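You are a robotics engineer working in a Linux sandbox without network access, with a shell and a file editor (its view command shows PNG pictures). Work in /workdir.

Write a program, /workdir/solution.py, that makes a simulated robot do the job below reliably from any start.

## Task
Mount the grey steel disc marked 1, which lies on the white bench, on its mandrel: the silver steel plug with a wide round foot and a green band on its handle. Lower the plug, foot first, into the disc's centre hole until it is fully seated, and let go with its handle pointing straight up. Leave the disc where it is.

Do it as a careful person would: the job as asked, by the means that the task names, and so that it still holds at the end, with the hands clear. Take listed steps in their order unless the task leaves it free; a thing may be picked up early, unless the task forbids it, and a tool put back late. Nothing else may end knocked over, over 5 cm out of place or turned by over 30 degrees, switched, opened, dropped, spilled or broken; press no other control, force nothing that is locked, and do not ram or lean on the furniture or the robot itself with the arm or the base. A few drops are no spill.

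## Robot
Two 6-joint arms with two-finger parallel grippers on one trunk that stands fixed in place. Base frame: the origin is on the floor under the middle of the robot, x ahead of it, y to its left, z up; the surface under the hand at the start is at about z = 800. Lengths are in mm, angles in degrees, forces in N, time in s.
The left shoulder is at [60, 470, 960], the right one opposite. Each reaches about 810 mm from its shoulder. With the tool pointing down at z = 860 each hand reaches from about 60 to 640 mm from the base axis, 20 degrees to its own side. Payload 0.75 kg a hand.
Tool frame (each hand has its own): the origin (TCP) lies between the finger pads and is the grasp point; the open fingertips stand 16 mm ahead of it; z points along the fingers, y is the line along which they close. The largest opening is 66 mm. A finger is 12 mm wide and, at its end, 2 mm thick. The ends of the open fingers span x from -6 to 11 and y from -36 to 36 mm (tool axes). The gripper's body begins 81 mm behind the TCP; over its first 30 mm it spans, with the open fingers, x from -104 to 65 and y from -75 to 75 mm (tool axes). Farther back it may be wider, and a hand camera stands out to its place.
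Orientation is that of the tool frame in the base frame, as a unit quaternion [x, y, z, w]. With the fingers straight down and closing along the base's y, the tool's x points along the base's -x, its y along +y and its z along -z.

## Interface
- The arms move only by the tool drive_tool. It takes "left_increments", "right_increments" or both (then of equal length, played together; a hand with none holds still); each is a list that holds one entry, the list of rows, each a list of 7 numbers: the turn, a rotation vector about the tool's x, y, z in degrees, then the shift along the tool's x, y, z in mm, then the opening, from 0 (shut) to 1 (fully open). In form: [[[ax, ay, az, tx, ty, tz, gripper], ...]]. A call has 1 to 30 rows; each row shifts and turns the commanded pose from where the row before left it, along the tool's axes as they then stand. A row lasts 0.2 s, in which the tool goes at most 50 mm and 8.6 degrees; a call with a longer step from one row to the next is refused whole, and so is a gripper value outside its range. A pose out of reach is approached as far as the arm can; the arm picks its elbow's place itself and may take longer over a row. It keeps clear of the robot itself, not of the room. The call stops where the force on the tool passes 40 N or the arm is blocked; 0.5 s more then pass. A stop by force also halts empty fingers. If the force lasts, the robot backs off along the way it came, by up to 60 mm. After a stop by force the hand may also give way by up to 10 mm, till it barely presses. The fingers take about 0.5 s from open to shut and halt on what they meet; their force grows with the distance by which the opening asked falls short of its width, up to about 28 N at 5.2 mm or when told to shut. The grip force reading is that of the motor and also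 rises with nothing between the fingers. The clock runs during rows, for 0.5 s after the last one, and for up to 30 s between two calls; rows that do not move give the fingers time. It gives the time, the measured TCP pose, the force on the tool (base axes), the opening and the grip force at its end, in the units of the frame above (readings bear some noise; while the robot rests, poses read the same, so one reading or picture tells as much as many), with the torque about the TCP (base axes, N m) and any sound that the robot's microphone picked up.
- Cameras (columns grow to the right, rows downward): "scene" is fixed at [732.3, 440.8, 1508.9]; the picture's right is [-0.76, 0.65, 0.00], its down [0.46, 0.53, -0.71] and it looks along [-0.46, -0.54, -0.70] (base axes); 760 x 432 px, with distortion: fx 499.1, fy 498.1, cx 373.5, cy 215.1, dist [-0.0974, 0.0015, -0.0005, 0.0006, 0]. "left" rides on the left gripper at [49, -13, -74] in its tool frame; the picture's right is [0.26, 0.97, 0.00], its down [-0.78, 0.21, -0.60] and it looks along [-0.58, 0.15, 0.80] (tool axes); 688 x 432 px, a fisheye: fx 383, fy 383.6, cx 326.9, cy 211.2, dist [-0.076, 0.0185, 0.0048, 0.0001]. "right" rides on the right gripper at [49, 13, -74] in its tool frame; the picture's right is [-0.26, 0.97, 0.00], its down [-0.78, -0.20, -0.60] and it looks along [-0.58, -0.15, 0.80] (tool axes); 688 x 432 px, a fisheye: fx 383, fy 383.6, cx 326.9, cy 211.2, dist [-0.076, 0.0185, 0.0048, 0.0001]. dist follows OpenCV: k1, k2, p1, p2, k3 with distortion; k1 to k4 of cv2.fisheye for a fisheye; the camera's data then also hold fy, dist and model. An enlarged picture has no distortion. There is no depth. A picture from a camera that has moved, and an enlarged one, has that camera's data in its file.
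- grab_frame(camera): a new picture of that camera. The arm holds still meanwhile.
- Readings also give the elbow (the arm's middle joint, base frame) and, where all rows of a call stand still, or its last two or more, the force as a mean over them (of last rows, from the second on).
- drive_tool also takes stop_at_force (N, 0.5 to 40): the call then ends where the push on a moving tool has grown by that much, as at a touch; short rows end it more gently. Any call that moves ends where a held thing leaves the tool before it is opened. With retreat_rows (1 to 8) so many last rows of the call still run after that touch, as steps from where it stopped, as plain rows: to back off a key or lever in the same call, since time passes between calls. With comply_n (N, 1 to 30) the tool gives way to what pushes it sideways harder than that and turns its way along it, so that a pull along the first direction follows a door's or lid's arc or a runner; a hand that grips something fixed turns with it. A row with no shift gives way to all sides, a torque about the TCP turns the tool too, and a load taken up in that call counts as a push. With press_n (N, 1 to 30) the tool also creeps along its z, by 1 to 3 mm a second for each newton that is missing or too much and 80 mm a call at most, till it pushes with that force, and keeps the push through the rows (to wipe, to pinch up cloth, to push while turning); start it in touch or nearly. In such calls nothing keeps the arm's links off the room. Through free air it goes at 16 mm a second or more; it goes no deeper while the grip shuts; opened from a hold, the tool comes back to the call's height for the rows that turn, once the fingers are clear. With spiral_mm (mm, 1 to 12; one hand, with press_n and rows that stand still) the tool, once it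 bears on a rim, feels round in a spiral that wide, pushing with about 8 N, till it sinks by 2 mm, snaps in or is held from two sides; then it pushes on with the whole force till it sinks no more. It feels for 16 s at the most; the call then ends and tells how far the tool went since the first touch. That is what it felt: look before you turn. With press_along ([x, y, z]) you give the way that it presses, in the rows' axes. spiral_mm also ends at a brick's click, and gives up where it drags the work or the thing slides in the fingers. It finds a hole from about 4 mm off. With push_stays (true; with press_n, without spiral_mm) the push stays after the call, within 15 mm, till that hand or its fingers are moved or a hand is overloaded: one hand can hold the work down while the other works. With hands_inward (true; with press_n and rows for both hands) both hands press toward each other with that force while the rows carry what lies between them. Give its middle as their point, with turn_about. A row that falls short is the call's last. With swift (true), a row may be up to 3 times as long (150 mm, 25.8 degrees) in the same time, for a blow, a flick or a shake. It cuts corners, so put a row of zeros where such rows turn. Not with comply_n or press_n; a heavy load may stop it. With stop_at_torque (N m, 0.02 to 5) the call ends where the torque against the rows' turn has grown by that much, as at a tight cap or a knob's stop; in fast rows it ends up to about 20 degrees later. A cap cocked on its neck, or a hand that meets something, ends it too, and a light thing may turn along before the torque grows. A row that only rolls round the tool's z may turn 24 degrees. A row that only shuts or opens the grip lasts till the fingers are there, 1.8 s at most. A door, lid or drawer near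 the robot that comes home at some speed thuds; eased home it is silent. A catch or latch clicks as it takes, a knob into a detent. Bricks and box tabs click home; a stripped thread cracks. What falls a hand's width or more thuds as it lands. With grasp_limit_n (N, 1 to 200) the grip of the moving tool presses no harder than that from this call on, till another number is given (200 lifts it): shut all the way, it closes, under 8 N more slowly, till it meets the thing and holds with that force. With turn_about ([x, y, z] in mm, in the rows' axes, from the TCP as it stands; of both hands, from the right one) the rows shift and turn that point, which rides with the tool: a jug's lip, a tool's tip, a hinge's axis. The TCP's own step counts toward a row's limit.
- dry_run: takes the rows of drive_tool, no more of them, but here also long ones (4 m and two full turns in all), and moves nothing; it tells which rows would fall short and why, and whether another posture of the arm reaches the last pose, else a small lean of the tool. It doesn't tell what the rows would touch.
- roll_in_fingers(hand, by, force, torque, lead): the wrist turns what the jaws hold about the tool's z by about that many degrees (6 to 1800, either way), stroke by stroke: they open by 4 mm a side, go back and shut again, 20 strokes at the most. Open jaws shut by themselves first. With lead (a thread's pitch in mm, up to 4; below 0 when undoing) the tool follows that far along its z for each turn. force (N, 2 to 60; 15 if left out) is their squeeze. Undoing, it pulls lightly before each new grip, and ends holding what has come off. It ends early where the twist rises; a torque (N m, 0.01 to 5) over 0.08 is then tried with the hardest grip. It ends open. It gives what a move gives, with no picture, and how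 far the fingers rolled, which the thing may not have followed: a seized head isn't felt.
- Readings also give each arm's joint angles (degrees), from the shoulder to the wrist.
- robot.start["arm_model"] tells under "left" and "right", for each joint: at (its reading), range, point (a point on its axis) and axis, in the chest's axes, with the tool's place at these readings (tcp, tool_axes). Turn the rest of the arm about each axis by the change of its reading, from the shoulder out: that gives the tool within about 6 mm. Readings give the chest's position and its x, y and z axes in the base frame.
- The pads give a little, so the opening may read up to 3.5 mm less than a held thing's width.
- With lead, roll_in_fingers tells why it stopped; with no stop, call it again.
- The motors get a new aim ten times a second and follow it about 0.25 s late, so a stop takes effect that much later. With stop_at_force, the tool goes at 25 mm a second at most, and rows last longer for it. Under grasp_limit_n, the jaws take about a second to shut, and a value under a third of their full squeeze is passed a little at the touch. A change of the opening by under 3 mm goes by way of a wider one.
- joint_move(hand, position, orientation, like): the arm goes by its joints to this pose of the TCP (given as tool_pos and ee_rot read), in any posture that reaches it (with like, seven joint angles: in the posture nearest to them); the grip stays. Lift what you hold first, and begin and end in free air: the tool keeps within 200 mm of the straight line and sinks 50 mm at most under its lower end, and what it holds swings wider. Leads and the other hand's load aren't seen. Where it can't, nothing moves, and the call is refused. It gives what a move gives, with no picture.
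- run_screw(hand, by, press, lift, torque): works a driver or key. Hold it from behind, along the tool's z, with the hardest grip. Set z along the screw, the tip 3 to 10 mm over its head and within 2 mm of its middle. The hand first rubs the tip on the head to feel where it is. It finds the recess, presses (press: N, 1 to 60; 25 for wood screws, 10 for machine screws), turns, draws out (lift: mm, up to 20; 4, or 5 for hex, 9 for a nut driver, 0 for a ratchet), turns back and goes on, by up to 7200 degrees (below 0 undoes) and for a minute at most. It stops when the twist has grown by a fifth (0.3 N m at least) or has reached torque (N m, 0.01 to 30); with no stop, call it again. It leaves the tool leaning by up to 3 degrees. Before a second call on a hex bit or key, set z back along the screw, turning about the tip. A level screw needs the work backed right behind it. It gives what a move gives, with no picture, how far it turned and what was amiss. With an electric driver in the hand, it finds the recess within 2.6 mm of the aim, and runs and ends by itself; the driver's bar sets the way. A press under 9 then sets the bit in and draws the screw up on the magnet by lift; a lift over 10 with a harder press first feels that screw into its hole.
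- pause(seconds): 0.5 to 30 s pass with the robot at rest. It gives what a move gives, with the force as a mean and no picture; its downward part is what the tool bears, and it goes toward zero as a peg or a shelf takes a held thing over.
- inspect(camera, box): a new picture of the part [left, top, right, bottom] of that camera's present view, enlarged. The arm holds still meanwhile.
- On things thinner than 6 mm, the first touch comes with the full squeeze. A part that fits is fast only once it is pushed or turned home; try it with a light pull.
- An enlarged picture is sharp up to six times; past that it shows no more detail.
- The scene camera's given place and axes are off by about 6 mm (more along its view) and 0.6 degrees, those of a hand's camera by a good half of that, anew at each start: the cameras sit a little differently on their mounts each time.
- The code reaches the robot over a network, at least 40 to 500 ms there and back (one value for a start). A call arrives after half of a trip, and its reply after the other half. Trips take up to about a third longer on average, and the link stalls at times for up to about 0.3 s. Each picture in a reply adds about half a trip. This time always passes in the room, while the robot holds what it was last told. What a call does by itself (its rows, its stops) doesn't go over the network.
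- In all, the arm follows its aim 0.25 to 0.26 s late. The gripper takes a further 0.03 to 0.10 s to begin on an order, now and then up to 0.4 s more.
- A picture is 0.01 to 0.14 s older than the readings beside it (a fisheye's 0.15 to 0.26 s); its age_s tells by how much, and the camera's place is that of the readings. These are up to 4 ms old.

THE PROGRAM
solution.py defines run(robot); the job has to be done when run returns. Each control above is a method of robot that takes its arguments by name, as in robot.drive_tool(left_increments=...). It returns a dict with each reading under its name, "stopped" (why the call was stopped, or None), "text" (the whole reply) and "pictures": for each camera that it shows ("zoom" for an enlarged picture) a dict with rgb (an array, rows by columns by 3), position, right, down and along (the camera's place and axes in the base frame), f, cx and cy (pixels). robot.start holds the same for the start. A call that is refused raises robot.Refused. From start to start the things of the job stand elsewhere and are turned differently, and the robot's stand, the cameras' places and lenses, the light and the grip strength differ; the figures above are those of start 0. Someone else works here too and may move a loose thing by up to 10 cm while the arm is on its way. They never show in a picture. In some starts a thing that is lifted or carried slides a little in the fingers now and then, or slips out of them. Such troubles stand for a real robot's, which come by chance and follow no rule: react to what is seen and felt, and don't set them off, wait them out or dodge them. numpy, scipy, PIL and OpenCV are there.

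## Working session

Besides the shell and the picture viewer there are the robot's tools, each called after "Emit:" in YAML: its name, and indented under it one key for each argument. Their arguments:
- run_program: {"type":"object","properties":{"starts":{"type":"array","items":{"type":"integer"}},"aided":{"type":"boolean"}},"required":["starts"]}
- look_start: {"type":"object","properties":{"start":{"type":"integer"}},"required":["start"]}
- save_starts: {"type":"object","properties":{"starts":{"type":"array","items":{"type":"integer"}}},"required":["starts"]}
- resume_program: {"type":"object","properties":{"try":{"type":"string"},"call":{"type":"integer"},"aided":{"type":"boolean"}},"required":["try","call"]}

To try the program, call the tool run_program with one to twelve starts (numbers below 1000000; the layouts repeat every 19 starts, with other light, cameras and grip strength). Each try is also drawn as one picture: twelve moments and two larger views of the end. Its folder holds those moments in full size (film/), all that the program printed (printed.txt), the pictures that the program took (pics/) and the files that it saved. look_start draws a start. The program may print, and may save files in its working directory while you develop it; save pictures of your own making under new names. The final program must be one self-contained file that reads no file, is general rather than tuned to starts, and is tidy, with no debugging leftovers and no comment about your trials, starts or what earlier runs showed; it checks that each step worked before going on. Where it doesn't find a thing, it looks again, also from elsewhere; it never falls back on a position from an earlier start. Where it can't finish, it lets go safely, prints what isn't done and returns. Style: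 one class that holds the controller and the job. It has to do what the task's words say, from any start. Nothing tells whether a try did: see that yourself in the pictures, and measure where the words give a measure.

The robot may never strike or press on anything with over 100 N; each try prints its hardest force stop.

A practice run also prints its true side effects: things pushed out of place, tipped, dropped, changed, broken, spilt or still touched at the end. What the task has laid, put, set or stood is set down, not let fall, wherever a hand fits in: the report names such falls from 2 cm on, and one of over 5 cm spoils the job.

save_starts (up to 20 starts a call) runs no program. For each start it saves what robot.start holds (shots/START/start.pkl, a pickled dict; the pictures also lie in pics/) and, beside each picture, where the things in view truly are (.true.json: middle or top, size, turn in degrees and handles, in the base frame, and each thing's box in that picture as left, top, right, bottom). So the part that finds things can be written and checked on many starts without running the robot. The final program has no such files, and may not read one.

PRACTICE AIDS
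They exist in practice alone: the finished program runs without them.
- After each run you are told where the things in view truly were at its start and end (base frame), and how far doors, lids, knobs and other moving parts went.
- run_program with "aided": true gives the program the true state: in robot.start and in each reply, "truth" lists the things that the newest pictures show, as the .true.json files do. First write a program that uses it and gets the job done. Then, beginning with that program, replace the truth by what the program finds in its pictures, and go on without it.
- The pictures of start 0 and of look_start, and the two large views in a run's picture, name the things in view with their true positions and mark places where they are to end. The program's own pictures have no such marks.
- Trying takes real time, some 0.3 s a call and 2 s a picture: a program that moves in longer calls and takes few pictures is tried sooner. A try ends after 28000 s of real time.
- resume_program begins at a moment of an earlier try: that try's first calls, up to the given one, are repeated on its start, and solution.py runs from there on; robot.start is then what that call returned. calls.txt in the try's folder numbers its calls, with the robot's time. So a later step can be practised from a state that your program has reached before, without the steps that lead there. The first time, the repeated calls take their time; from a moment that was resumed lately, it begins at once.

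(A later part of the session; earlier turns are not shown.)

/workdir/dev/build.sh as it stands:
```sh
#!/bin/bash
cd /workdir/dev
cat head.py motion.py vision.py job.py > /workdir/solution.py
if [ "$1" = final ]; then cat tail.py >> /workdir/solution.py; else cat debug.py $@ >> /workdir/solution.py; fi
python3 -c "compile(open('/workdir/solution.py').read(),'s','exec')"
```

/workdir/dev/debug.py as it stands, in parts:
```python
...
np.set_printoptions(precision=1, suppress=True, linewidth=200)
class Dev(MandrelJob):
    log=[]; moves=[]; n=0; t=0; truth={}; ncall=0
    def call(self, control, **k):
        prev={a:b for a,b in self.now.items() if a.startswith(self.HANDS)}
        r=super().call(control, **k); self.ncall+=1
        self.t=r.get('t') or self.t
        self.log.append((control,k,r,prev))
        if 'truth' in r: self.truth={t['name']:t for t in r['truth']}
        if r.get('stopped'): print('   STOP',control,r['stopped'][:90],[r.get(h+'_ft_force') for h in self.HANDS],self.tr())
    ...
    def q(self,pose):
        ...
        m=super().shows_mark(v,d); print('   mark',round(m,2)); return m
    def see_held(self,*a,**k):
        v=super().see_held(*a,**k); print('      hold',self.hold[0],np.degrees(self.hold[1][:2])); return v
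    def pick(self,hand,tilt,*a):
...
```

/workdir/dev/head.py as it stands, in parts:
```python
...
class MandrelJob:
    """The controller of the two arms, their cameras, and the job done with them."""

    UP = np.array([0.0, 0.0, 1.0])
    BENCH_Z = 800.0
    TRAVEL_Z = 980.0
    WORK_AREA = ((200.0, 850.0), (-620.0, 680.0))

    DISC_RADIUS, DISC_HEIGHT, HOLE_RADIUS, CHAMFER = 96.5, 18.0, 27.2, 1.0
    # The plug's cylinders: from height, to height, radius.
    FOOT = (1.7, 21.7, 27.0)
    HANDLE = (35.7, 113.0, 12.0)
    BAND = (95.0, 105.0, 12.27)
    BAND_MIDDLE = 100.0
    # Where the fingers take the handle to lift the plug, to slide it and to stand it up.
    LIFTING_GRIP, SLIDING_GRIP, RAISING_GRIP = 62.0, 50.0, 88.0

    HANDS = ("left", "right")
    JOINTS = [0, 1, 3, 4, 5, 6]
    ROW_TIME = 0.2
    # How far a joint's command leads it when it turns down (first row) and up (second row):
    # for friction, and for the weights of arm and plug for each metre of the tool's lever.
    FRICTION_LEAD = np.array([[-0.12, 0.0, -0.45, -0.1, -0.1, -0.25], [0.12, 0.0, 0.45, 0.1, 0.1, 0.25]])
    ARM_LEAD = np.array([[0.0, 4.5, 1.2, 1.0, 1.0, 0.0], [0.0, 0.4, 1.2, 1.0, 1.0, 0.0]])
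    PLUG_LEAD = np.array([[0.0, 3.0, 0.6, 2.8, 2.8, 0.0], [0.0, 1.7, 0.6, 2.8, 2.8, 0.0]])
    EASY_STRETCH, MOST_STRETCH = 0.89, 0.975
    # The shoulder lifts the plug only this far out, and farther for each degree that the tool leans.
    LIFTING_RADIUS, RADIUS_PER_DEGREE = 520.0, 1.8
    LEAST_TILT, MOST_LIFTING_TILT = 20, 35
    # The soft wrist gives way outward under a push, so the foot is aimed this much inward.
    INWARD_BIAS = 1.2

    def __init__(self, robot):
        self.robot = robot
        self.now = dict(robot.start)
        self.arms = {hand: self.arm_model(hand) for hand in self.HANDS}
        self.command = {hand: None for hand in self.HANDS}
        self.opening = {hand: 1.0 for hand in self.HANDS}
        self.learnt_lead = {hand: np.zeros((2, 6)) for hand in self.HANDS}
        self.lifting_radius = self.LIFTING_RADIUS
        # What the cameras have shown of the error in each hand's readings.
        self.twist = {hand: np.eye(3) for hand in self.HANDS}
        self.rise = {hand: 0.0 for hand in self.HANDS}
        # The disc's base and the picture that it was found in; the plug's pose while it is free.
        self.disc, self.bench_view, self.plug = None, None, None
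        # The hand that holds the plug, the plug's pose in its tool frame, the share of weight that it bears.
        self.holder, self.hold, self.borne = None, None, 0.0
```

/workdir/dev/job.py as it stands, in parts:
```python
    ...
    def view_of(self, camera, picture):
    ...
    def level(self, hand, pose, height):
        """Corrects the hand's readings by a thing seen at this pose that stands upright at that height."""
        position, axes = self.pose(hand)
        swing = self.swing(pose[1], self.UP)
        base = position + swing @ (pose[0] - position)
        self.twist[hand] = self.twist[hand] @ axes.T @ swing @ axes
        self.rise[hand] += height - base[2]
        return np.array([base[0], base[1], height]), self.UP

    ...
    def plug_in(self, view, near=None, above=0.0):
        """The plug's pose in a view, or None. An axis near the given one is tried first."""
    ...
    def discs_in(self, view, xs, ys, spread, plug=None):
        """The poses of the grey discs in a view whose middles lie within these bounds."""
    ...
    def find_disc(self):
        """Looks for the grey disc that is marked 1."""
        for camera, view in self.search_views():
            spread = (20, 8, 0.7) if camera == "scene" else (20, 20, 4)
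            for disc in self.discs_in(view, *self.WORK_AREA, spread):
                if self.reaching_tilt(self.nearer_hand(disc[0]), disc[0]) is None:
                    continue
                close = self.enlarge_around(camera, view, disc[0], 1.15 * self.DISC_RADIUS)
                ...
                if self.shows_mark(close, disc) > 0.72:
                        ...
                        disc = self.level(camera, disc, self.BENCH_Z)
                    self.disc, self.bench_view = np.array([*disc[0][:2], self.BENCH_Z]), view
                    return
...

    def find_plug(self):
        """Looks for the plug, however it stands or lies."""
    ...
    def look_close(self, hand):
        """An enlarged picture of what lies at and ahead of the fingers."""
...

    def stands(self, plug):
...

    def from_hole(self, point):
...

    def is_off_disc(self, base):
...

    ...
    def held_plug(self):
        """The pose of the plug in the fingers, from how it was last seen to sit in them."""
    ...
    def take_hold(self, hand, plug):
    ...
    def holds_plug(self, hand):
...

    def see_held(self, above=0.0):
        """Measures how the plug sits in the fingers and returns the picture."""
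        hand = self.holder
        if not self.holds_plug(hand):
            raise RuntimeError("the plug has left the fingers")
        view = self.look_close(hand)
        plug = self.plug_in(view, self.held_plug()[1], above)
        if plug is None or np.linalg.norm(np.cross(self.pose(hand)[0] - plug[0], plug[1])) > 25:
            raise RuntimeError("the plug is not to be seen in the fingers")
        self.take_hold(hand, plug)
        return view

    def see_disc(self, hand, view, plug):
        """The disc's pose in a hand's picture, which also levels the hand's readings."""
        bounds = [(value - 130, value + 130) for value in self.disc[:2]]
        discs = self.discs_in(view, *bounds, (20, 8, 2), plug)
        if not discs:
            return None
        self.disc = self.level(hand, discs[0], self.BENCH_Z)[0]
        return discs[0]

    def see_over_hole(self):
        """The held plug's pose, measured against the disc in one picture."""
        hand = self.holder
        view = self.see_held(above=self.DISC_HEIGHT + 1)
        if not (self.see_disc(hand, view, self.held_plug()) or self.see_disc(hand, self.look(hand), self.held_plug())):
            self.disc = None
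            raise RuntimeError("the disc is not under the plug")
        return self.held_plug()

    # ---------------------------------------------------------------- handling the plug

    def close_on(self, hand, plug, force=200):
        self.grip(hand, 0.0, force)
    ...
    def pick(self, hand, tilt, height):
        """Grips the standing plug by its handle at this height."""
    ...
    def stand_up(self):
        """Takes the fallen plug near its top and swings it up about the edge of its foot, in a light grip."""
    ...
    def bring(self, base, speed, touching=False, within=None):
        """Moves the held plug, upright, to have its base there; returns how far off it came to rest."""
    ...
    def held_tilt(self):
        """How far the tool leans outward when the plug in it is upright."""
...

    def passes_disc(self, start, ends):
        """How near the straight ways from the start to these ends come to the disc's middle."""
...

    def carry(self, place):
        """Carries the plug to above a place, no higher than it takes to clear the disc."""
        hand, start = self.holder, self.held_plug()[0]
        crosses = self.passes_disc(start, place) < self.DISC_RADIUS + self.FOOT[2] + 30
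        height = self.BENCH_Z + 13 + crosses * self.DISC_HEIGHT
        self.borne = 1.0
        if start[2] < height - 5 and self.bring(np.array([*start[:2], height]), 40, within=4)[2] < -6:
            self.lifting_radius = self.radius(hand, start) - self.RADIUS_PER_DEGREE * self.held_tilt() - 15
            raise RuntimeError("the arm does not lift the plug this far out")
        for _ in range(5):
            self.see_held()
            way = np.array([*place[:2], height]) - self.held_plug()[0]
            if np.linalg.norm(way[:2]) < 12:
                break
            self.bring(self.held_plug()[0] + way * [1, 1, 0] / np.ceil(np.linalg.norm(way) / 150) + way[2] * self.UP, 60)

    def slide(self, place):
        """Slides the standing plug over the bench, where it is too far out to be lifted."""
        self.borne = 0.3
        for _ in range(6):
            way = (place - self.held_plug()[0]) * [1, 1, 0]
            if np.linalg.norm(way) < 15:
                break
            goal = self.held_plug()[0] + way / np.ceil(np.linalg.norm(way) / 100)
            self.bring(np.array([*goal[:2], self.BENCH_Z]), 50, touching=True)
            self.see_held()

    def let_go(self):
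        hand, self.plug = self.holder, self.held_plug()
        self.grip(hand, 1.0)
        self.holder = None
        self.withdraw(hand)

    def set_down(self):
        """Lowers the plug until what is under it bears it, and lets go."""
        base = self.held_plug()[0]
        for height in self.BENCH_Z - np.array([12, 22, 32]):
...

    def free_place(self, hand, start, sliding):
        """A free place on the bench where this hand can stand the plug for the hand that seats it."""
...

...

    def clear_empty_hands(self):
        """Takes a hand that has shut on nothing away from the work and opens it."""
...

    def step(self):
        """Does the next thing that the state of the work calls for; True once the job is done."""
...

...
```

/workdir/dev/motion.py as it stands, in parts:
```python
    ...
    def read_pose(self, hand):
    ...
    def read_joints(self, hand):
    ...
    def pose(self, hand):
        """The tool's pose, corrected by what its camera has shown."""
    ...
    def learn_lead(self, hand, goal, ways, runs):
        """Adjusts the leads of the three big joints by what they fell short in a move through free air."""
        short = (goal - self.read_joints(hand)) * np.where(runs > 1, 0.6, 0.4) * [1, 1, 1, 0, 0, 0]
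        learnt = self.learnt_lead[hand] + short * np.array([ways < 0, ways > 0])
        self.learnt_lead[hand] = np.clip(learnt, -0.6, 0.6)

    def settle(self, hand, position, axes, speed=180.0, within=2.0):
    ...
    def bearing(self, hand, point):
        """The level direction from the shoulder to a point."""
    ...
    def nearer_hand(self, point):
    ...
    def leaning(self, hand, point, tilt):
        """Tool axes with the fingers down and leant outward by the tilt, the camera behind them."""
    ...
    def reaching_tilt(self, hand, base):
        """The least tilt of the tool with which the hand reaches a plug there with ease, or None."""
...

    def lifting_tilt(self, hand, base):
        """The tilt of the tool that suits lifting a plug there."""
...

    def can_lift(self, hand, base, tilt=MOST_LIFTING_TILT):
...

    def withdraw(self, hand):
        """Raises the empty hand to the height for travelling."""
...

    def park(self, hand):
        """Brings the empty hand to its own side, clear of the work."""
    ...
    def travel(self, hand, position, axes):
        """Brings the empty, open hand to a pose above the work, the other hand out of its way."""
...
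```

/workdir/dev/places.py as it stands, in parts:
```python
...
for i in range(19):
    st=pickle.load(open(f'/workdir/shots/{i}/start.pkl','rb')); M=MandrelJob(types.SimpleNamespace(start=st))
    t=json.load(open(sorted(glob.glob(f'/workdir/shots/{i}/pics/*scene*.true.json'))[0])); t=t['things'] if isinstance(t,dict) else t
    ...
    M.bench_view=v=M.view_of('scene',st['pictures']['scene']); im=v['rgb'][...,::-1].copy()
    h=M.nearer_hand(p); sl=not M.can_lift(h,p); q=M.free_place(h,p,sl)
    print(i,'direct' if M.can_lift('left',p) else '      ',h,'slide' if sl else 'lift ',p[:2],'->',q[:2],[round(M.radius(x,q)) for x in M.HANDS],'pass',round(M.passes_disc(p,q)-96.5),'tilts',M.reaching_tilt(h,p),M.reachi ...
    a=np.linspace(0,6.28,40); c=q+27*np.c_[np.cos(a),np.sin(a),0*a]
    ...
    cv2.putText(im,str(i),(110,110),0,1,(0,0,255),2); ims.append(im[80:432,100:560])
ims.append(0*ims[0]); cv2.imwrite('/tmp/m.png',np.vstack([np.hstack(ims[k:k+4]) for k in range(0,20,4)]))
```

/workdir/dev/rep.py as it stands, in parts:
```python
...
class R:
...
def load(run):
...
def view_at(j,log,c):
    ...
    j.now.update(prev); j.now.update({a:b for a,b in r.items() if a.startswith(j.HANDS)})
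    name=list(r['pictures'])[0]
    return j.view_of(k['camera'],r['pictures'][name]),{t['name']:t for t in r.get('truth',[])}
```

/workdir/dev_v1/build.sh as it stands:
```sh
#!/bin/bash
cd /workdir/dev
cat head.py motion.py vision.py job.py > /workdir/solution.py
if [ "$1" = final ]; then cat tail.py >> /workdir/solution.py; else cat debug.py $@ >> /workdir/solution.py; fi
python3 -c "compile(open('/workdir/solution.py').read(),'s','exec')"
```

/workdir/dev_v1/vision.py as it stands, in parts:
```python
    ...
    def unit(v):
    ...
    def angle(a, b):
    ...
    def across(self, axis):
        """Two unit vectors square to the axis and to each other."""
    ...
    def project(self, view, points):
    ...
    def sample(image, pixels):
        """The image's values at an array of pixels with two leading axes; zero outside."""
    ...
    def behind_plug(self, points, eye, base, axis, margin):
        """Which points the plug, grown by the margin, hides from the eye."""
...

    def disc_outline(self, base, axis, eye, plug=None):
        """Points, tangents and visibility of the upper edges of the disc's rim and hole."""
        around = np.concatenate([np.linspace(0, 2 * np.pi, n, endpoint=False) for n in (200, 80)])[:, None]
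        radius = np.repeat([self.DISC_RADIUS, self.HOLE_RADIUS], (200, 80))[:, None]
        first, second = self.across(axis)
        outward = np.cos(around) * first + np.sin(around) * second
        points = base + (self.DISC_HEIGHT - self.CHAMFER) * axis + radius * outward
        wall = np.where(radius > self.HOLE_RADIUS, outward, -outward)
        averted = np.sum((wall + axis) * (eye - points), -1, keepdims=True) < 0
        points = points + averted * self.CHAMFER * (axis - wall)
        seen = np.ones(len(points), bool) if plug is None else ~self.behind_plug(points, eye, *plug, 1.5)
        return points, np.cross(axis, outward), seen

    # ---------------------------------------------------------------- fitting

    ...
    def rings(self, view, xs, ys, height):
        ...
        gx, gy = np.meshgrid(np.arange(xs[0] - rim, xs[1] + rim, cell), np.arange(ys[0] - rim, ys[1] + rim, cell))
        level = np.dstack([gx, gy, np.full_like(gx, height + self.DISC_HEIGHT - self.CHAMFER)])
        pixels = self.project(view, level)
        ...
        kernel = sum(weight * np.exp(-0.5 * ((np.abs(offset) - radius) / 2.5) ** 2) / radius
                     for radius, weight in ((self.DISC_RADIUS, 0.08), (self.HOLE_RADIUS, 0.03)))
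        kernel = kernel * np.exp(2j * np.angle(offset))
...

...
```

```bash
cd /workdir/dev && cp -r ../dev ../dev_v2 && python3 - <<'E'
import re
def sub(f,a,b):
    s=open(f).read(); assert s.count(a)==1,(f,a,s.count(a)); open(f,'w').write(s.replace(a,b))
def block(f,start,end,new):
    s=open(f).read(); i=s.index(start); k=s.index(end,i) if end else len(s); open(f,'w').write(s[:i]+new+s[k:])
sub('head.py',"DISC_RADIUS, DISC_HEIGHT, HOLE_RADIUS, CHAMFER = 96.5, 18.0, 27.2, 1.0","DISC_RADIUS, DISC_HEIGHT, MOUTH_RADIUS = 96.4, 18.0, 28.2")
sub('head.py',"INWARD_BIAS = 1.2","INWARD_BIAS = 0.7")
sub('head.py',"""    LIFTING_GRIP, SLIDING_GRIP, RAISING_GRIP = 62.0, 50.0, 88.0
""","""    LIFTING_GRIP, SLIDING_GRIP, RAISING_GRIP = 62.0, 50.0, 88.0
    # The room that the standing plug's axis keeps from the disc and the bench's edge: ample and least.
    AMPLE_ROOM, LEAST_ROOM = 68.0, 48.0
""")
block('vision.py',"    def disc_outline(","    # ---------------------------------------------------------------- fitting",'''    def disc_outline(self, base, axis, eye, plug=None):
        """Points, tangents and visibility of the two edges of the disc's upper face."""
        around = np.concatenate([np.linspace(0, 2 * np.pi, n, endpoint=False) for n in (200, 80)])[:, None]
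        radius = np.repeat([self.DISC_RADIUS, self.MOUTH_RADIUS], (200, 80))[:, None]
        first, second = self.across(axis)
        outward = np.cos(around) * first + np.sin(around) * second
        points = base + self.DISC_HEIGHT * axis + radius * outward
        seen = np.ones(len(points), bool) if plug is None else ~self.behind_plug(points, eye, *plug, 1.5)
        return points, np.cross(axis, outward), seen

''')
sub('vision.py',"height + self.DISC_HEIGHT - self.CHAMFER)","height + self.DISC_HEIGHT)")
sub('vision.py',"(self.HOLE_RADIUS, 0.03)","(self.MOUTH_RADIUS, 0.03)")
sub('job.py',"self.twist[hand] = self.twist[hand] @ axes.T @ swing @ axes","self.twist[hand] = self.read_pose(hand)[1].T @ swing @ axes")
sub('motion.py','''        short = (goal - self.read_joints(hand)) * np.where(runs > 1, 0.6, 0.4) * [1, 1, 1, 0, 0, 0]
        learnt = self.learnt_lead[hand] + short * np.array([ways < 0, ways > 0])
        self.learnt_lead[hand] = np.clip(learnt, -0.6, 0.6)
''','''        short = (goal - self.read_joints(hand)) * [1, 1, 1, 0, 0, 0]
        if np.abs(short).max() < 1.3:
            change = short * np.where(runs > 1, 0.6, 0.4) * np.array([ways < 0, ways > 0])
            self.learnt_lead[hand] = np.clip(self.learnt_lead[hand] + change, -0.6, 0.6)
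''')
block('job.py',"    def see_held(","    # ---------------------------------------------------------------- handling the plug",'''    def see_held(self, above=0.0):
        """Measures how the plug sits in the fingers and returns the picture, or None if it is not made out."""
        hand = self.holder
        if not self.holds_plug(hand):
            raise RuntimeError("the plug has left the fingers")
        for look in (self.look_close, self.look):
            view = look(hand)
            plug = self.plug_in(view, self.held_plug()[1], above)
            if plug and np.linalg.norm(np.cross(self.pose(hand)[0] - plug[0], plug[1])) < 25:
                self.take_hold(hand, plug)
                return view
        return None

    def disc_again(self, view, spread, plug=None):
        """The pose of the disc in a view, at or near the place where it was last seen, or None."""
        discs = self.discs_in(view, *((value - 130, value + 130) for value in self.disc[:2]), spread, plug)
        return discs[0] if discs else None

    def see_over_hole(self, tilt_spread):
        """The held plug's pose, measured against the disc, which also levels the hand's readings."""
        hand, spread = self.holder, (20, 8, tilt_spread)
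        view = self.see_held(above=self.DISC_HEIGHT + 1)
        if view is None:
            raise RuntimeError("the plug is not to be seen in the fingers")
        plug = self.held_plug()
        disc = self.disc_again(view, spread, plug) or self.disc_again(self.look(hand), spread, plug)
        if disc is None:
            self.disc = None
            raise RuntimeError("the disc is not under the plug")
        self.disc = self.level(hand, disc, self.BENCH_Z)[0]
        return self.held_plug()

''')
block('job.py',"    def passes_disc(","    def let_go(",'''    def carry(self, place):
        """Carries the plug to above a place, no higher than it takes to clear the disc."""
        hand, self.borne = self.holder, 1.0
        passes = self.from_hole(np.linspace(self.held_plug()[0], place, 25)).min()
        height = self.BENCH_Z + 13 + self.DISC_HEIGHT * (passes < self.DISC_RADIUS + self.LEAST_ROOM - 3)
        for _ in range(8):
            base = self.held_plug()[0]
            way = (place - base) * [1, 1, 0]
            if np.linalg.norm(way) < 12:
                break
            if base[2] > height - 7:
                leg = way / np.ceil(np.linalg.norm(way) / 150)
                self.bring(np.array([*(base + leg)[:2], height]), 60)
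            elif self.bring(np.array([*base[:2], height]), 40, within=4)[2] < -7:
                self.lifting_radius = self.radius(hand, base) - self.RADIUS_PER_DEGREE * self.held_tilt() - 15
                raise RuntimeError("the arm does not lift the plug this far out")
            self.see_held()
            if self.hold[0] @ self.hold[1] < -self.RAISING_GRIP and self.is_off_disc(self.held_plug()[0]):
                self.set_down()
                raise RuntimeError("the plug has slid in the fingers")

    def slide(self, place):
        """Slides the standing plug over the bench and round the disc, where it is too far out to be lifted."""
        self.borne = 0.3
        for _ in range(8):
            base = self.held_plug()[0]
            way = (place - base) * [1, 1, 0]
            if np.linalg.norm(way) < 10:
                break
            goal = base + way / np.ceil(np.linalg.norm(way) / 85)
            away = (goal - self.disc) * [1, 1, 0]
            room = min(self.DISC_RADIUS + self.AMPLE_ROOM, self.from_hole(place))
            self.bring(self.disc + self.unit(away) * max(np.linalg.norm(away), room), 50, touching=True)
            self.see_held()

''')
block('job.py',"    def free_place(","    def clear_empty_hands(",'''    def free_place(self, hand, start):
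        """A free place on the bench where this hand can stand the plug for the hand that seats it."""
        cell, view = 5.0, self.bench_view
        gx, gy = np.meshgrid(*(np.arange(low, high, cell) for low, high in self.WORK_AREA))
        bench = np.dstack([gx, gy, np.full_like(gx, self.BENCH_Z)])
        pixels = self.project(view, bench)
        grey = self.sample(view["image"], pixels).mean(2) * self.sample(view["usable"], pixels)
        white = np.percentile(grey[np.abs(self.from_hole(bench) - self.DISC_RADIUS - 40) < 15], 70)
        free = cv2.morphologyEx(np.uint8(grey > 0.7 * white), cv2.MORPH_CLOSE, np.ones((3, 3)))
        way = np.linalg.norm((bench - start)[..., :2], axis=2)
        room = np.minimum(cell * cv2.distanceTransform(free | (way < 40), cv2.DIST_L2, 5),
                          self.from_hole(bench) - self.DISC_RADIUS)
        beyond = self.radius(self.nearer_hand(self.disc), bench) - self.lifting_radius
        cost = (np.maximum(beyond, 25) + 3 * np.maximum(beyond, 50) + 0.5 * np.maximum(self.radius(hand, bench), 600)
                + 2 * np.maximum(-room, -self.AMPLE_ROOM) + 20 * np.maximum(-room, -self.LEAST_ROOM) + 0.05 * way)
        return bench[np.unravel_index(cost.argmin(), cost.shape)]

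    # ---------------------------------------------------------------- the job

    def take(self):
        """Grips the standing plug: with the hand that seats it if that can lift it, else with the nearer."""
        hand, base = self.nearer_hand(self.disc), self.plug[0]
        if self.can_lift(hand, base) or not self.is_off_disc(base):
            tilt = max(self.lifting_tilt(hand, place) for place in (base, self.disc))
            return self.pick(hand, tilt, self.LIFTING_GRIP)
        hand = self.nearer_hand(base)
        tilts = [self.reaching_tilt(hand, place) for place in (base, self.free_place(hand, base))]
        if None in tilts:
            self.plug = None
            raise RuntimeError("the plug is out of reach")
        if self.can_lift(hand, base):
            return self.pick(hand, max(self.lifting_tilt(hand, base), *tilts), self.LIFTING_GRIP)
        return self.pick(hand, max(tilts), self.SLIDING_GRIP)

    def hand_over(self):
        """Stands the held plug where the hand that seats it can lift it."""
        hand, base = self.holder, self.held_plug()[0]
        disc = self.disc_again(self.look("scene"), self.SCENE_SPREAD)
        if disc and self.from_hole(disc[0]) > 20:
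            self.disc = np.array([*disc[0][:2], self.BENCH_Z])
        place, tilt = self.free_place(hand, base), min(self.held_tilt(), self.MOST_LIFTING_TILT)
        if self.is_off_disc(base) and not all(self.can_lift(hand, point, tilt) for point in (base, place)):
            self.slide(place)
        else:
            self.carry(place)
        self.set_down()

    def seat(self):
        """Lowers the held plug into the hole, checking it by sight, and lets go once it goes no deeper."""
        if self.from_hole(self.held_plug()[0]) > 20:
            self.carry(self.disc)
        self.borne, height = 1.0, np.inf
        for look in range(24):
            base, axis = self.see_over_hole(0.1 if look else 2.0)
            aim = self.disc - self.INWARD_BIAS * self.bearing(self.holder, self.disc)
            before, height, off = height, base[2] - self.disc[2], np.linalg.norm((base - aim)[:2])
            if height < self.DISC_HEIGHT - 4 and off < 4:
                if height < 1.5 or height > before - 2:
                    return self.let_go()
                self.bring(aim + (height - 12) * self.UP, 15, touching=True)
            elif 1.5 < height - self.DISC_HEIGHT < 9 and off < 2 and self.angle(axis, self.UP) < 1.5:
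                self.bring(aim + (self.DISC_HEIGHT - 9) * self.UP, 15, touching=True)
            else:
                self.bring(aim + (self.DISC_HEIGHT + (5 if off < 20 else 12)) * self.UP, 30, within=1.5)
        raise RuntimeError("the plug does not go into the hole")

    def is_seated(self):
        """Looks, with the hand clear, whether the plug stands upright at the bottom of the hole."""
        hand = self.nearer_hand(self.disc)
        place = self.disc - 130 * self.bearing(hand, self.disc)
        self.travel(hand, np.array([*place[:2], self.TRAVEL_Z - 20]), self.leaning(hand, self.disc, 15))
        view = self.look_close(hand)
        self.plug = plug = self.plug_in(view, above=self.DISC_HEIGHT + 1)
        disc = plug and self.disc_again(view, (20, 20, 4), plug)
        if disc is None:
            self.plug = None
            raise RuntimeError("the plug and the disc are not to be seen together")
        height, lean = (plug[0] - disc[0]) @ disc[1], self.angle(plug[1], disc[1])
        off = np.linalg.norm(np.cross(plug[0] - disc[0], disc[1]))
        print(f"The foot is {height:.1f} mm above the bottom, {off:.1f} mm off centre, leaning {lean:.1f} degrees.")
        return height < 2.5 and off < 4 and lean < 3

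''')
block('job.py',"    def step(",None,'''    def step(self, stuck):
        """Does the next thing that the state of the work calls for; True once the job is done."""
        self.clear_empty_hands()
        if self.disc is None:
            self.find_disc()
        if self.holder is None:
            if self.plug is None:
                self.find_plug()
            if self.from_hole(self.plug[0]) < 30 and self.stands(self.plug) and self.is_seated():
                return True
            if self.stands(self.plug):
                self.take()
            else:
                self.stand_up()
                if self.is_off_disc(self.held_plug()[0]):
                    self.set_down()
                    return False
        elif stuck:
            self.hand_over()
            return False
        hand, base, tilt = self.holder, self.held_plug()[0], self.held_tilt()
        lifts = self.borne == 1 or not self.is_off_disc(base) or self.can_lift(hand, base, tilt + 3)
        if hand == self.nearer_hand(self.disc) and 10 < tilt < self.MOST_LIFTING_TILT + 6 and lifts:
            self.seat()
        else:
            self.hand_over()
        return False

    def leave(self):
        """Stands a plug that is still held on the bench and takes both hands clear."""
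        for attempt in range(3):
            try:
                self.clear_empty_hands()
                if self.holder and attempt == 0 and self.disc is not None:
                    self.hand_over()
                if self.holder:
                    self.set_down()
                for hand in self.HANDS:
                    self.park(hand)
                return
            except RuntimeError as trouble:
                print(f"Trouble while clearing away: {trouble}.")

    def run(self):
        done, troubles = False, 0
        for _ in range(24):
            try:
                done, troubles = self.step(stuck=troubles >= 2), 0
            except RuntimeError as trouble:
                troubles += 1
                print(f"Trouble: {trouble}.")
            if done or troubles >= 8:
                break
        self.leave()
        print("Done: the plug is seated in the disc marked 1." if done
              else "Not done: the plug is not seated in the disc marked 1.")
''')
sub('job.py','spread = (20, 8, 0.7) if camera == "scene" else (20, 20, 4)','spread = self.SCENE_SPREAD if camera == "scene" else self.HAND_SPREAD')
sub('job.py','self.disc_again(view, (20, 20, 4), plug)','self.disc_again(view, self.HAND_SPREAD, plug)')
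sub('head.py','''    HANDS = (''','''    # How far the pose of a thing on the bench may seem off in a camera: sideways, in height and in tilt.
    SCENE_SPREAD, HAND_SPREAD = (20, 8, 0.7), (20, 20, 4)

    HANDS = (''')
sub('head.py','''68.0, 48.0

''','''68.0, 48.0
''')
s=open('places.py').read().replace("M.free_place(h,p,sl)","M.free_place(h,p)").replace("round(M.passes_disc(p,q)-96.5)","round(M.from_hole(q)-96.5)")
open('places.py','w').write(s)
E
cd .. && dev/build.sh && python3 dev/places.py
```

```text
0        right slide [528. -78.] -> [380.  30.] [544, 594] pass 83 tilts 25 20 35 22 20
1 direct left lift  [407.  35.] -> [395.  60.] [529, 627] pass 143 tilts 20 20 29 20 20
2 direct left lift  [387.   9.] -> [405.  50.] [544, 624] pass 151 tilts 20 20 33 21 23
3        right lift  [452. -60.] -> [415.  50.] [550, 630] pass 98 tilts 20 30 35 25 20
4        right lift  [ 445. -142.] -> [360.  15.] [545, 570] pass 239 tilts 20 20 20 22 20
5        right slide [595. -98.] -> [375. -30.] [591, 541] pass 55 tilts 40 20 35 35 25
6        left slide [581.   5.] -> [365.  20.] [544, 577] pass 83 tilts 55 20 35 21 20
7        right slide [ 577. -106.] -> [330. -10.] [551, 534] pass 64 tilts 30 20 35 25 20
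8        right lift  [411.  -5.] -> [335.  10.] [536, 553] pass 80 tilts 20 20 35 20 20
9        right lift  [501. -97.] -> [395.  40.] [545, 610] pass 68 tilts 20 25 35 22 35
10        right lift  [ 479. -217.] -> [350.  10.] [544, 561] pass 79 tilts 20 20 20 22 35
11        right slide [ 560. -102.] -> [380.  30.] [544, 594] pass 93 tilts 30 20 35 22 20
12        right lift  [360. -47.] -> [400.  15.] [568, 592] pass 69 tilts 20 20 20 35 20
13        right lift  [420. -52.] -> [345.  10.] [541, 558] pass 74 tilts 20 20 26 20 20
14        right lift  [ 517. -186.] -> [380.  30.] [544, 594] pass 96 tilts 20 20 20 22 20
15        left slide [581.  50.] -> [475. 120.] [543, 721] pass 73 tilts 45 20 35 21 20
16        right slide [ 530. -115.] -> [380.  30.] [544, 594] pass 75 tilts 20 20 35 22 35
17        right slide [486. -51.] -> [330. -20.] [559, 525] pass 66 tilts 20 20 35 30 20
18        right slide [543. -42.] -> [360.  15.] [545, 570] pass 90 tilts 35 20 35 22 20
```

```bash
cd /workdir && python3 - <<'E'
import sys,pickle,types; sys.path.insert(0,'dev')
from rep import *
ims=[]
for i,disc in ((5,(461,95)),(12,(414,180)),(17,(382,134)),(7,(395,137))):
    st=pickle.load(open(f'shots/{i}/start.pkl','rb')); M=Job(R(st)); v=M.view_of('scene',st['pictures']['scene'])
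    gy,gx=np.meshgrid(np.arange(450,-300,-1.),np.arange(750,200,-1.))
    im=M.sample(v['rgb'],M.project(v,np.dstack([gx,gy,0*gx+800])))[...,::-1].copy()
    for x in range(250,750,50): cv2.line(im,(0,750-x),(15,750-x),(0,0,255)); cv2.putText(im,str(x),(16,755-x),0,.4,(0,0,255))
    cv2.circle(im,(450-470,750-60),583,(0,255,0)); cv2.circle(im,(450-470,750-60),545,(0,255,255)); cv2.circle(im,(450+470,750-60),583,(255,0,0))
    ims.append(im)
cv2.imwrite('/tmp/m.png',np.vstack([np.hstack(ims[:2]),np.hstack(ims[2:])]))
E
```

```text
(no output)
```

View /tmp/m.png

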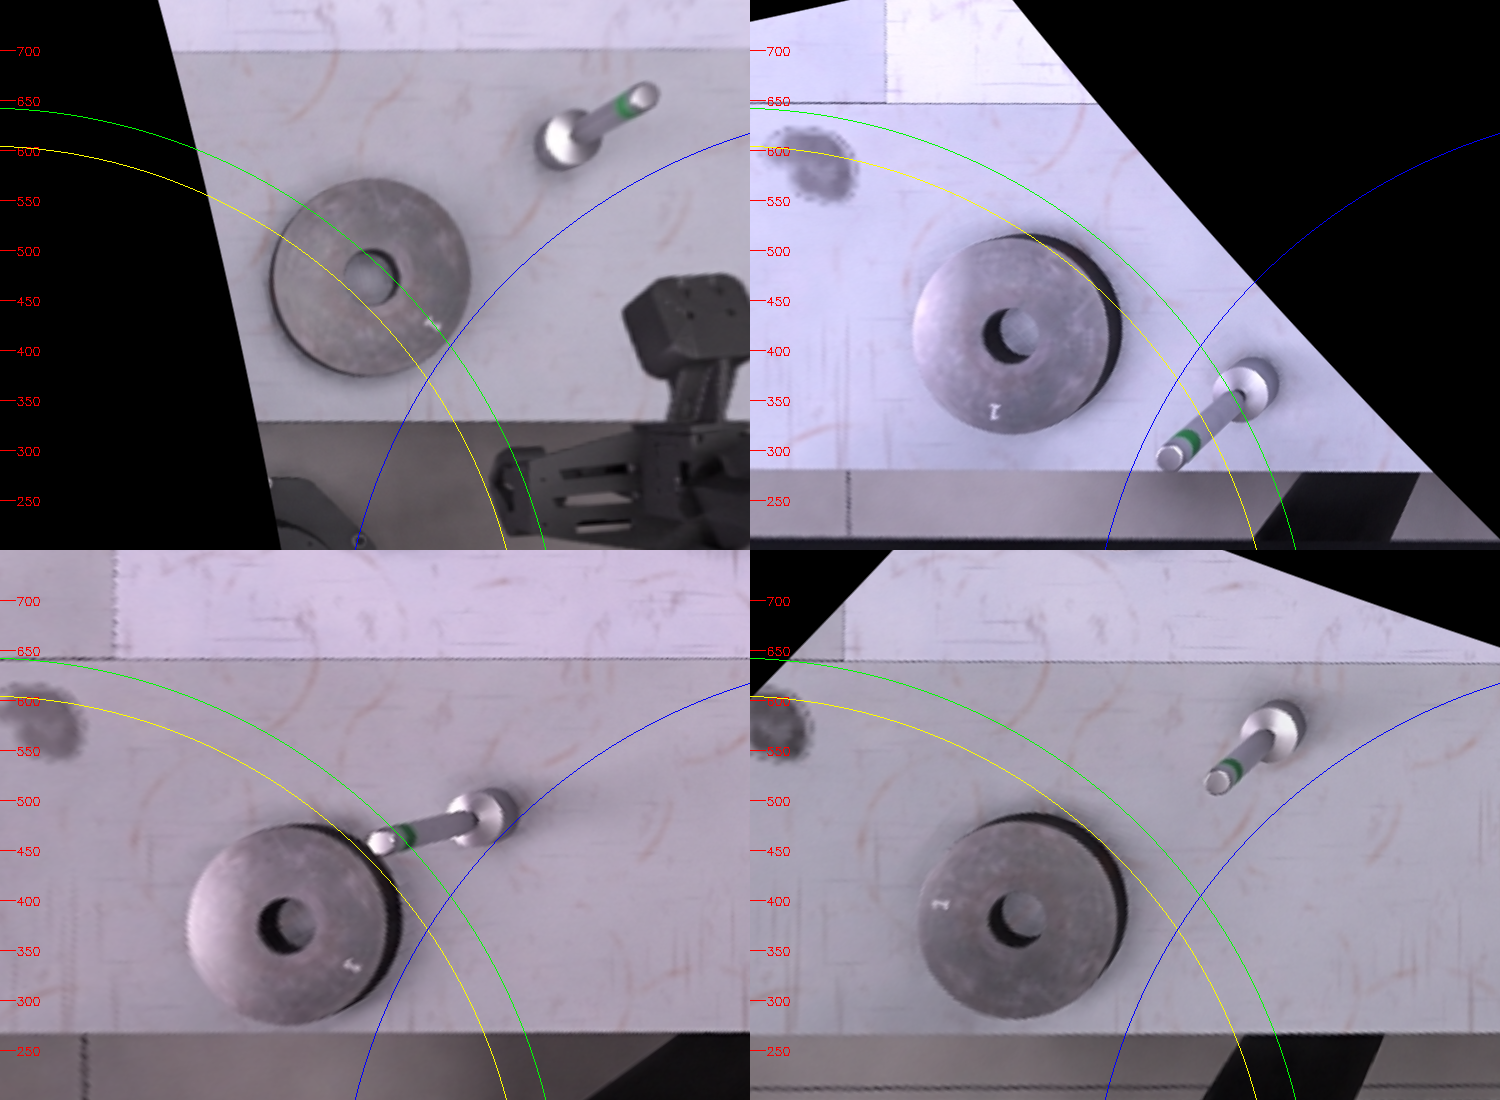

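```bash
cd /workdir/dev && cat > ed.py <<'E'
import os
os.chdir('/workdir/dev')
def sub(f,a,b):
    s=open(f).read(); assert s.count(a)==1,(f,a,s.count(a)); open(f,'w').write(s.replace(a,b))
def block(f,start,end,new):
    s=open(f).read(); i=s.index(start); k=s.index(end,i) if end else len(s); open(f,'w').write(s[:i]+new+s[k:])
E
python3 - <<'E'
from ed import *
sub('head.py',"LEAST_TILT, MOST_LIFTING_TILT = 20, 35","LEAST_TILT, EASY_TILT, MOST_TILT = 20, 34, 42")
sub('head.py',"68.0, 48.0","68.0, 45.0")
sub('head.py','''        # The disc's base and the picture that it was found in; the plug's pose while it is free.
        self.disc, self.bench_view, self.plug = None, None, None
''','''        # A picture of the bench, the disc's base, and the plug's pose while it is free.
        self.bench_view = self.view_of("scene", robot.start["pictures"]["scene"])
        self.disc, self.plug = None, None
''')
block('motion.py',"    def lifting_tilt(","    def withdraw(",'''    def lifting_tilt(self, hand, *places):
        """The tilt of the tool that suits lifting a plug at these places."""
        tilt = (self.radius(hand, np.array(places)).max() + 15 - self.lifting_radius) / self.RADIUS_PER_DEGREE
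        return float(np.clip(tilt, self.LEAST_TILT, self.MOST_TILT))

    def can_lift(self, hand, tilt, *places):
        return self.radius(hand, np.array(places)).max() <= self.lifting_radius + self.RADIUS_PER_DEGREE * tilt

''')
sub('job.py',"self.disc, self.bench_view = np.array([*disc[0][:2], self.BENCH_Z]), view","self.disc = np.array([*disc[0][:2], self.BENCH_Z])")
block('job.py',"        free = cv2.morphologyEx(","    def seat(",'''        free = np.uint8(grey > 0.7 * white)
        hidden = self.behind_plug(bench, view["position"], start, self.UP, 14)
        free = np.where(hidden, *(cv2.morphologyEx(free, cv2.MORPH_CLOSE, np.ones((n, n))) for n in (17, 3)))
        room = np.minimum(cell * cv2.distanceTransform(free, cv2.DIST_L2, 5), self.from_hole(bench) - self.DISC_RADIUS)
        beyond = self.radius(self.nearer_hand(self.disc), bench) - self.lifting_radius
        cost = (np.maximum(beyond, 25) + 3 * np.maximum(beyond, 50) + 0.5 * np.maximum(self.radius(hand, bench), 570)
                - 2 * np.minimum(room, self.AMPLE_ROOM) - 20 * np.minimum(room, self.LEAST_ROOM)
                + 0.05 * np.linalg.norm((bench - start)[..., :2], axis=2))
        return bench[np.unravel_index(cost.argmin(), cost.shape)]

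    # ---------------------------------------------------------------- the job

    def take(self):
        """Grips the standing plug: with the hand that seats it if that can lift it, else with the nearer."""
        seater, base = self.nearer_hand(self.disc), self.plug[0]
        if not self.can_lift(seater, self.EASY_TILT, base) and self.is_off_disc(base):
            for hand in self.HANDS:
                self.park(hand)
            self.bench_view, hand = self.look("scene"), self.nearer_hand(base)
            place = self.free_place(hand, base)
            if self.radius(seater, base) > self.radius(seater, place) + 18:
                tilts = [self.reaching_tilt(hand, point) for point in (base, place)]
                if None in tilts:
                    self.plug = None
                    raise RuntimeError("the plug is out of reach")
                if self.can_lift(hand, self.EASY_TILT, base, place):
                    return self.pick(hand, self.lifting_tilt(hand, base, place), self.LIFTING_GRIP)
                return self.pick(hand, max(tilts), self.SLIDING_GRIP)
        return self.pick(seater, self.lifting_tilt(seater, base, self.disc), self.LIFTING_GRIP)

    def hand_over(self):
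        """Stands the held plug where the hand that seats it can lift it."""
        hand, base = self.holder, self.held_plug()[0]
        disc = self.disc_again(self.look("scene"), self.SCENE_SPREAD)
        if disc and self.from_hole(disc[0]) > 20:
            self.disc = np.array([*disc[0][:2], self.BENCH_Z])
        place = self.free_place(hand, base)
        if self.is_off_disc(base) and not self.can_lift(hand, min(self.held_tilt(), self.MOST_TILT), base, place):
            self.slide(place)
        else:
            self.carry(place)
        self.set_down()

''')
sub('job.py','''        lifts = self.borne == 1 or not self.is_off_disc(base) or self.can_lift(hand, base, tilt + 3)
        if hand == self.nearer_hand(self.disc) and 10 < tilt < self.MOST_LIFTING_TILT + 6 and lifts:''','''        lifts = not self.is_off_disc(base) or self.can_lift(hand, tilt + 8, base)
        if hand == self.nearer_hand(self.disc) and 10 < tilt < self.MOST_TILT + 4 and lifts:''')
open('places.py','w').write('''import sys,pickle,json,glob; sys.path.insert(0,'/workdir/dev')
from rep import *
for i in range(19):
    st=pickle.load(open(f'/workdir/shots/{i}/start.pkl','rb')); M=Job(R(st))
    d={x['name']:x for x in json.load(open(sorted(glob.glob(f'/workdir/shots/{i}/pics/*scene*.true.json'))[0]))['things']}
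    p=np.array([*d['bore plug']['centre'][:2],800]); M.disc=np.array([*d['steel disc']['centre'][:2],800])
    h=M.nearer_hand(p); q=M.free_place(h,p); sl=not M.can_lift(h,M.EASY_TILT,p,q)
    print(i,'direct' if M.can_lift('left',M.EASY_TILT,p) else '      ',h,'slide' if sl else 'lift ',p[:2],[round(M.radius(x,p)) for x in M.HANDS],'->',q[:2],[round(M.radius(x,q)) for x in M.HANDS],'room',round(M.from_hole(q)-96.5),'tilts',M.reaching_tilt(h,p),M.reaching_tilt(h,q),round(M.lifting_tilt(h,p,q)),round(M.lifting_tilt('left',q,M.disc)))
''')
E
cd .. && dev/build.sh && python3 dev/places.py
```

```text
0        right slide [528. -78.] [720, 611] -> [360.  15.] [545, 570] room 106 tilts 25 20 42 22
1 direct left lift  [407.  35.] [556, 613] -> [400.  45.] [544, 617] room 157 tilts 20 20 29 22
2 direct left lift  [387.   9.] [565, 580] -> [380.  30.] [544, 593] room 183 tilts 20 20 33 23
3        right slide [452. -60.] [659, 567] -> [415.  50.] [550, 630] room 98 tilts 20 30 42 25
4        right lift  [ 445. -142.] [723, 506] -> [355.  15.] [542, 568] room 241 tilts 20 20 35 21
5        right slide [595. -98.] [781, 652] -> [370. -20.] [580, 546] room 50 tilts 40 20 42 42
6        left slide [581.   5.] [698, 705] -> [365.  20.] [544, 577] room 83 tilts 55 20 42 21
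7        right slide [ 577. -106.] [774, 633] -> [330. -10.] [551, 534] room 64 tilts 30 20 42 25
8        right slide [411.  -5.] [591, 583] -> [340.   0.] [547, 547] room 87 tilts 20 20 42 23
9        right slide [501. -97.] [719, 578] -> [395.  40.] [545, 610] room 68 tilts 20 25 42 39
10        right lift  [ 479. -217.] [805, 489] -> [350.  10.] [544, 561] room 79 tilts 20 20 31 42
11        right slide [ 560. -102.] [760, 621] -> [360.  15.] [545, 570] room 117 tilts 30 20 42 22
12        right lift  [360. -47.] [598, 518] -> [350.  10.] [544, 561] room 85 tilts 20 20 31 22
13        right lift  [420. -52.] [634, 552] -> [345.  10.] [541, 558] room 74 tilts 20 20 30 20
14        right slide [ 517. -186.] [800, 538] -> [380.  30.] [544, 594] room 96 tilts 20 20 42 22
15        left slide [581.  50.] [669, 736] -> [475. 120.] [543, 721] room 73 tilts 45 20 42 21
16        right slide [ 530. -115.] [750, 589] -> [360.  15.] [545, 570] room 100 tilts 20 20 42 40
17        right slide [486. -51.] [673, 598] -> [330. -20.] [559, 525] room 66 tilts 20 20 42 30
18        right slide [543. -42.] [704, 645] -> [360.  15.] [545, 570] room 90 tilts 35 20 42 22
```

```bash
cd /workdir && python3 - <<'E'
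s=open('dev/debug.py').read()
s=s.replace("class Dev(MandrelJob):","""_out=open('dbg.txt','w'); _print=print
def print(*a):
    _print(*a,file=_out,flush=True)
    if str(a[0])[:1] not in ' ' or 'STOP' in str(a[0]): _print(*[(round(x,1) if isinstance(x,float) else x) for x in a][:3] if str(a[0]).startswith(('PICK','STANDUP')) else a)
class Dev(MandrelJob):""")
s=s.replace("def see_held(self,*a,**k):\n        v=super().see_held(*a,**k); print('      hold'","def see_held(self,*a,**k):\n        v=super().see_held(*a,**k); print('      hold'")
open('dev/debug.py','w').write(s)
E
dev/build.sh
```

```text
(no output)
```

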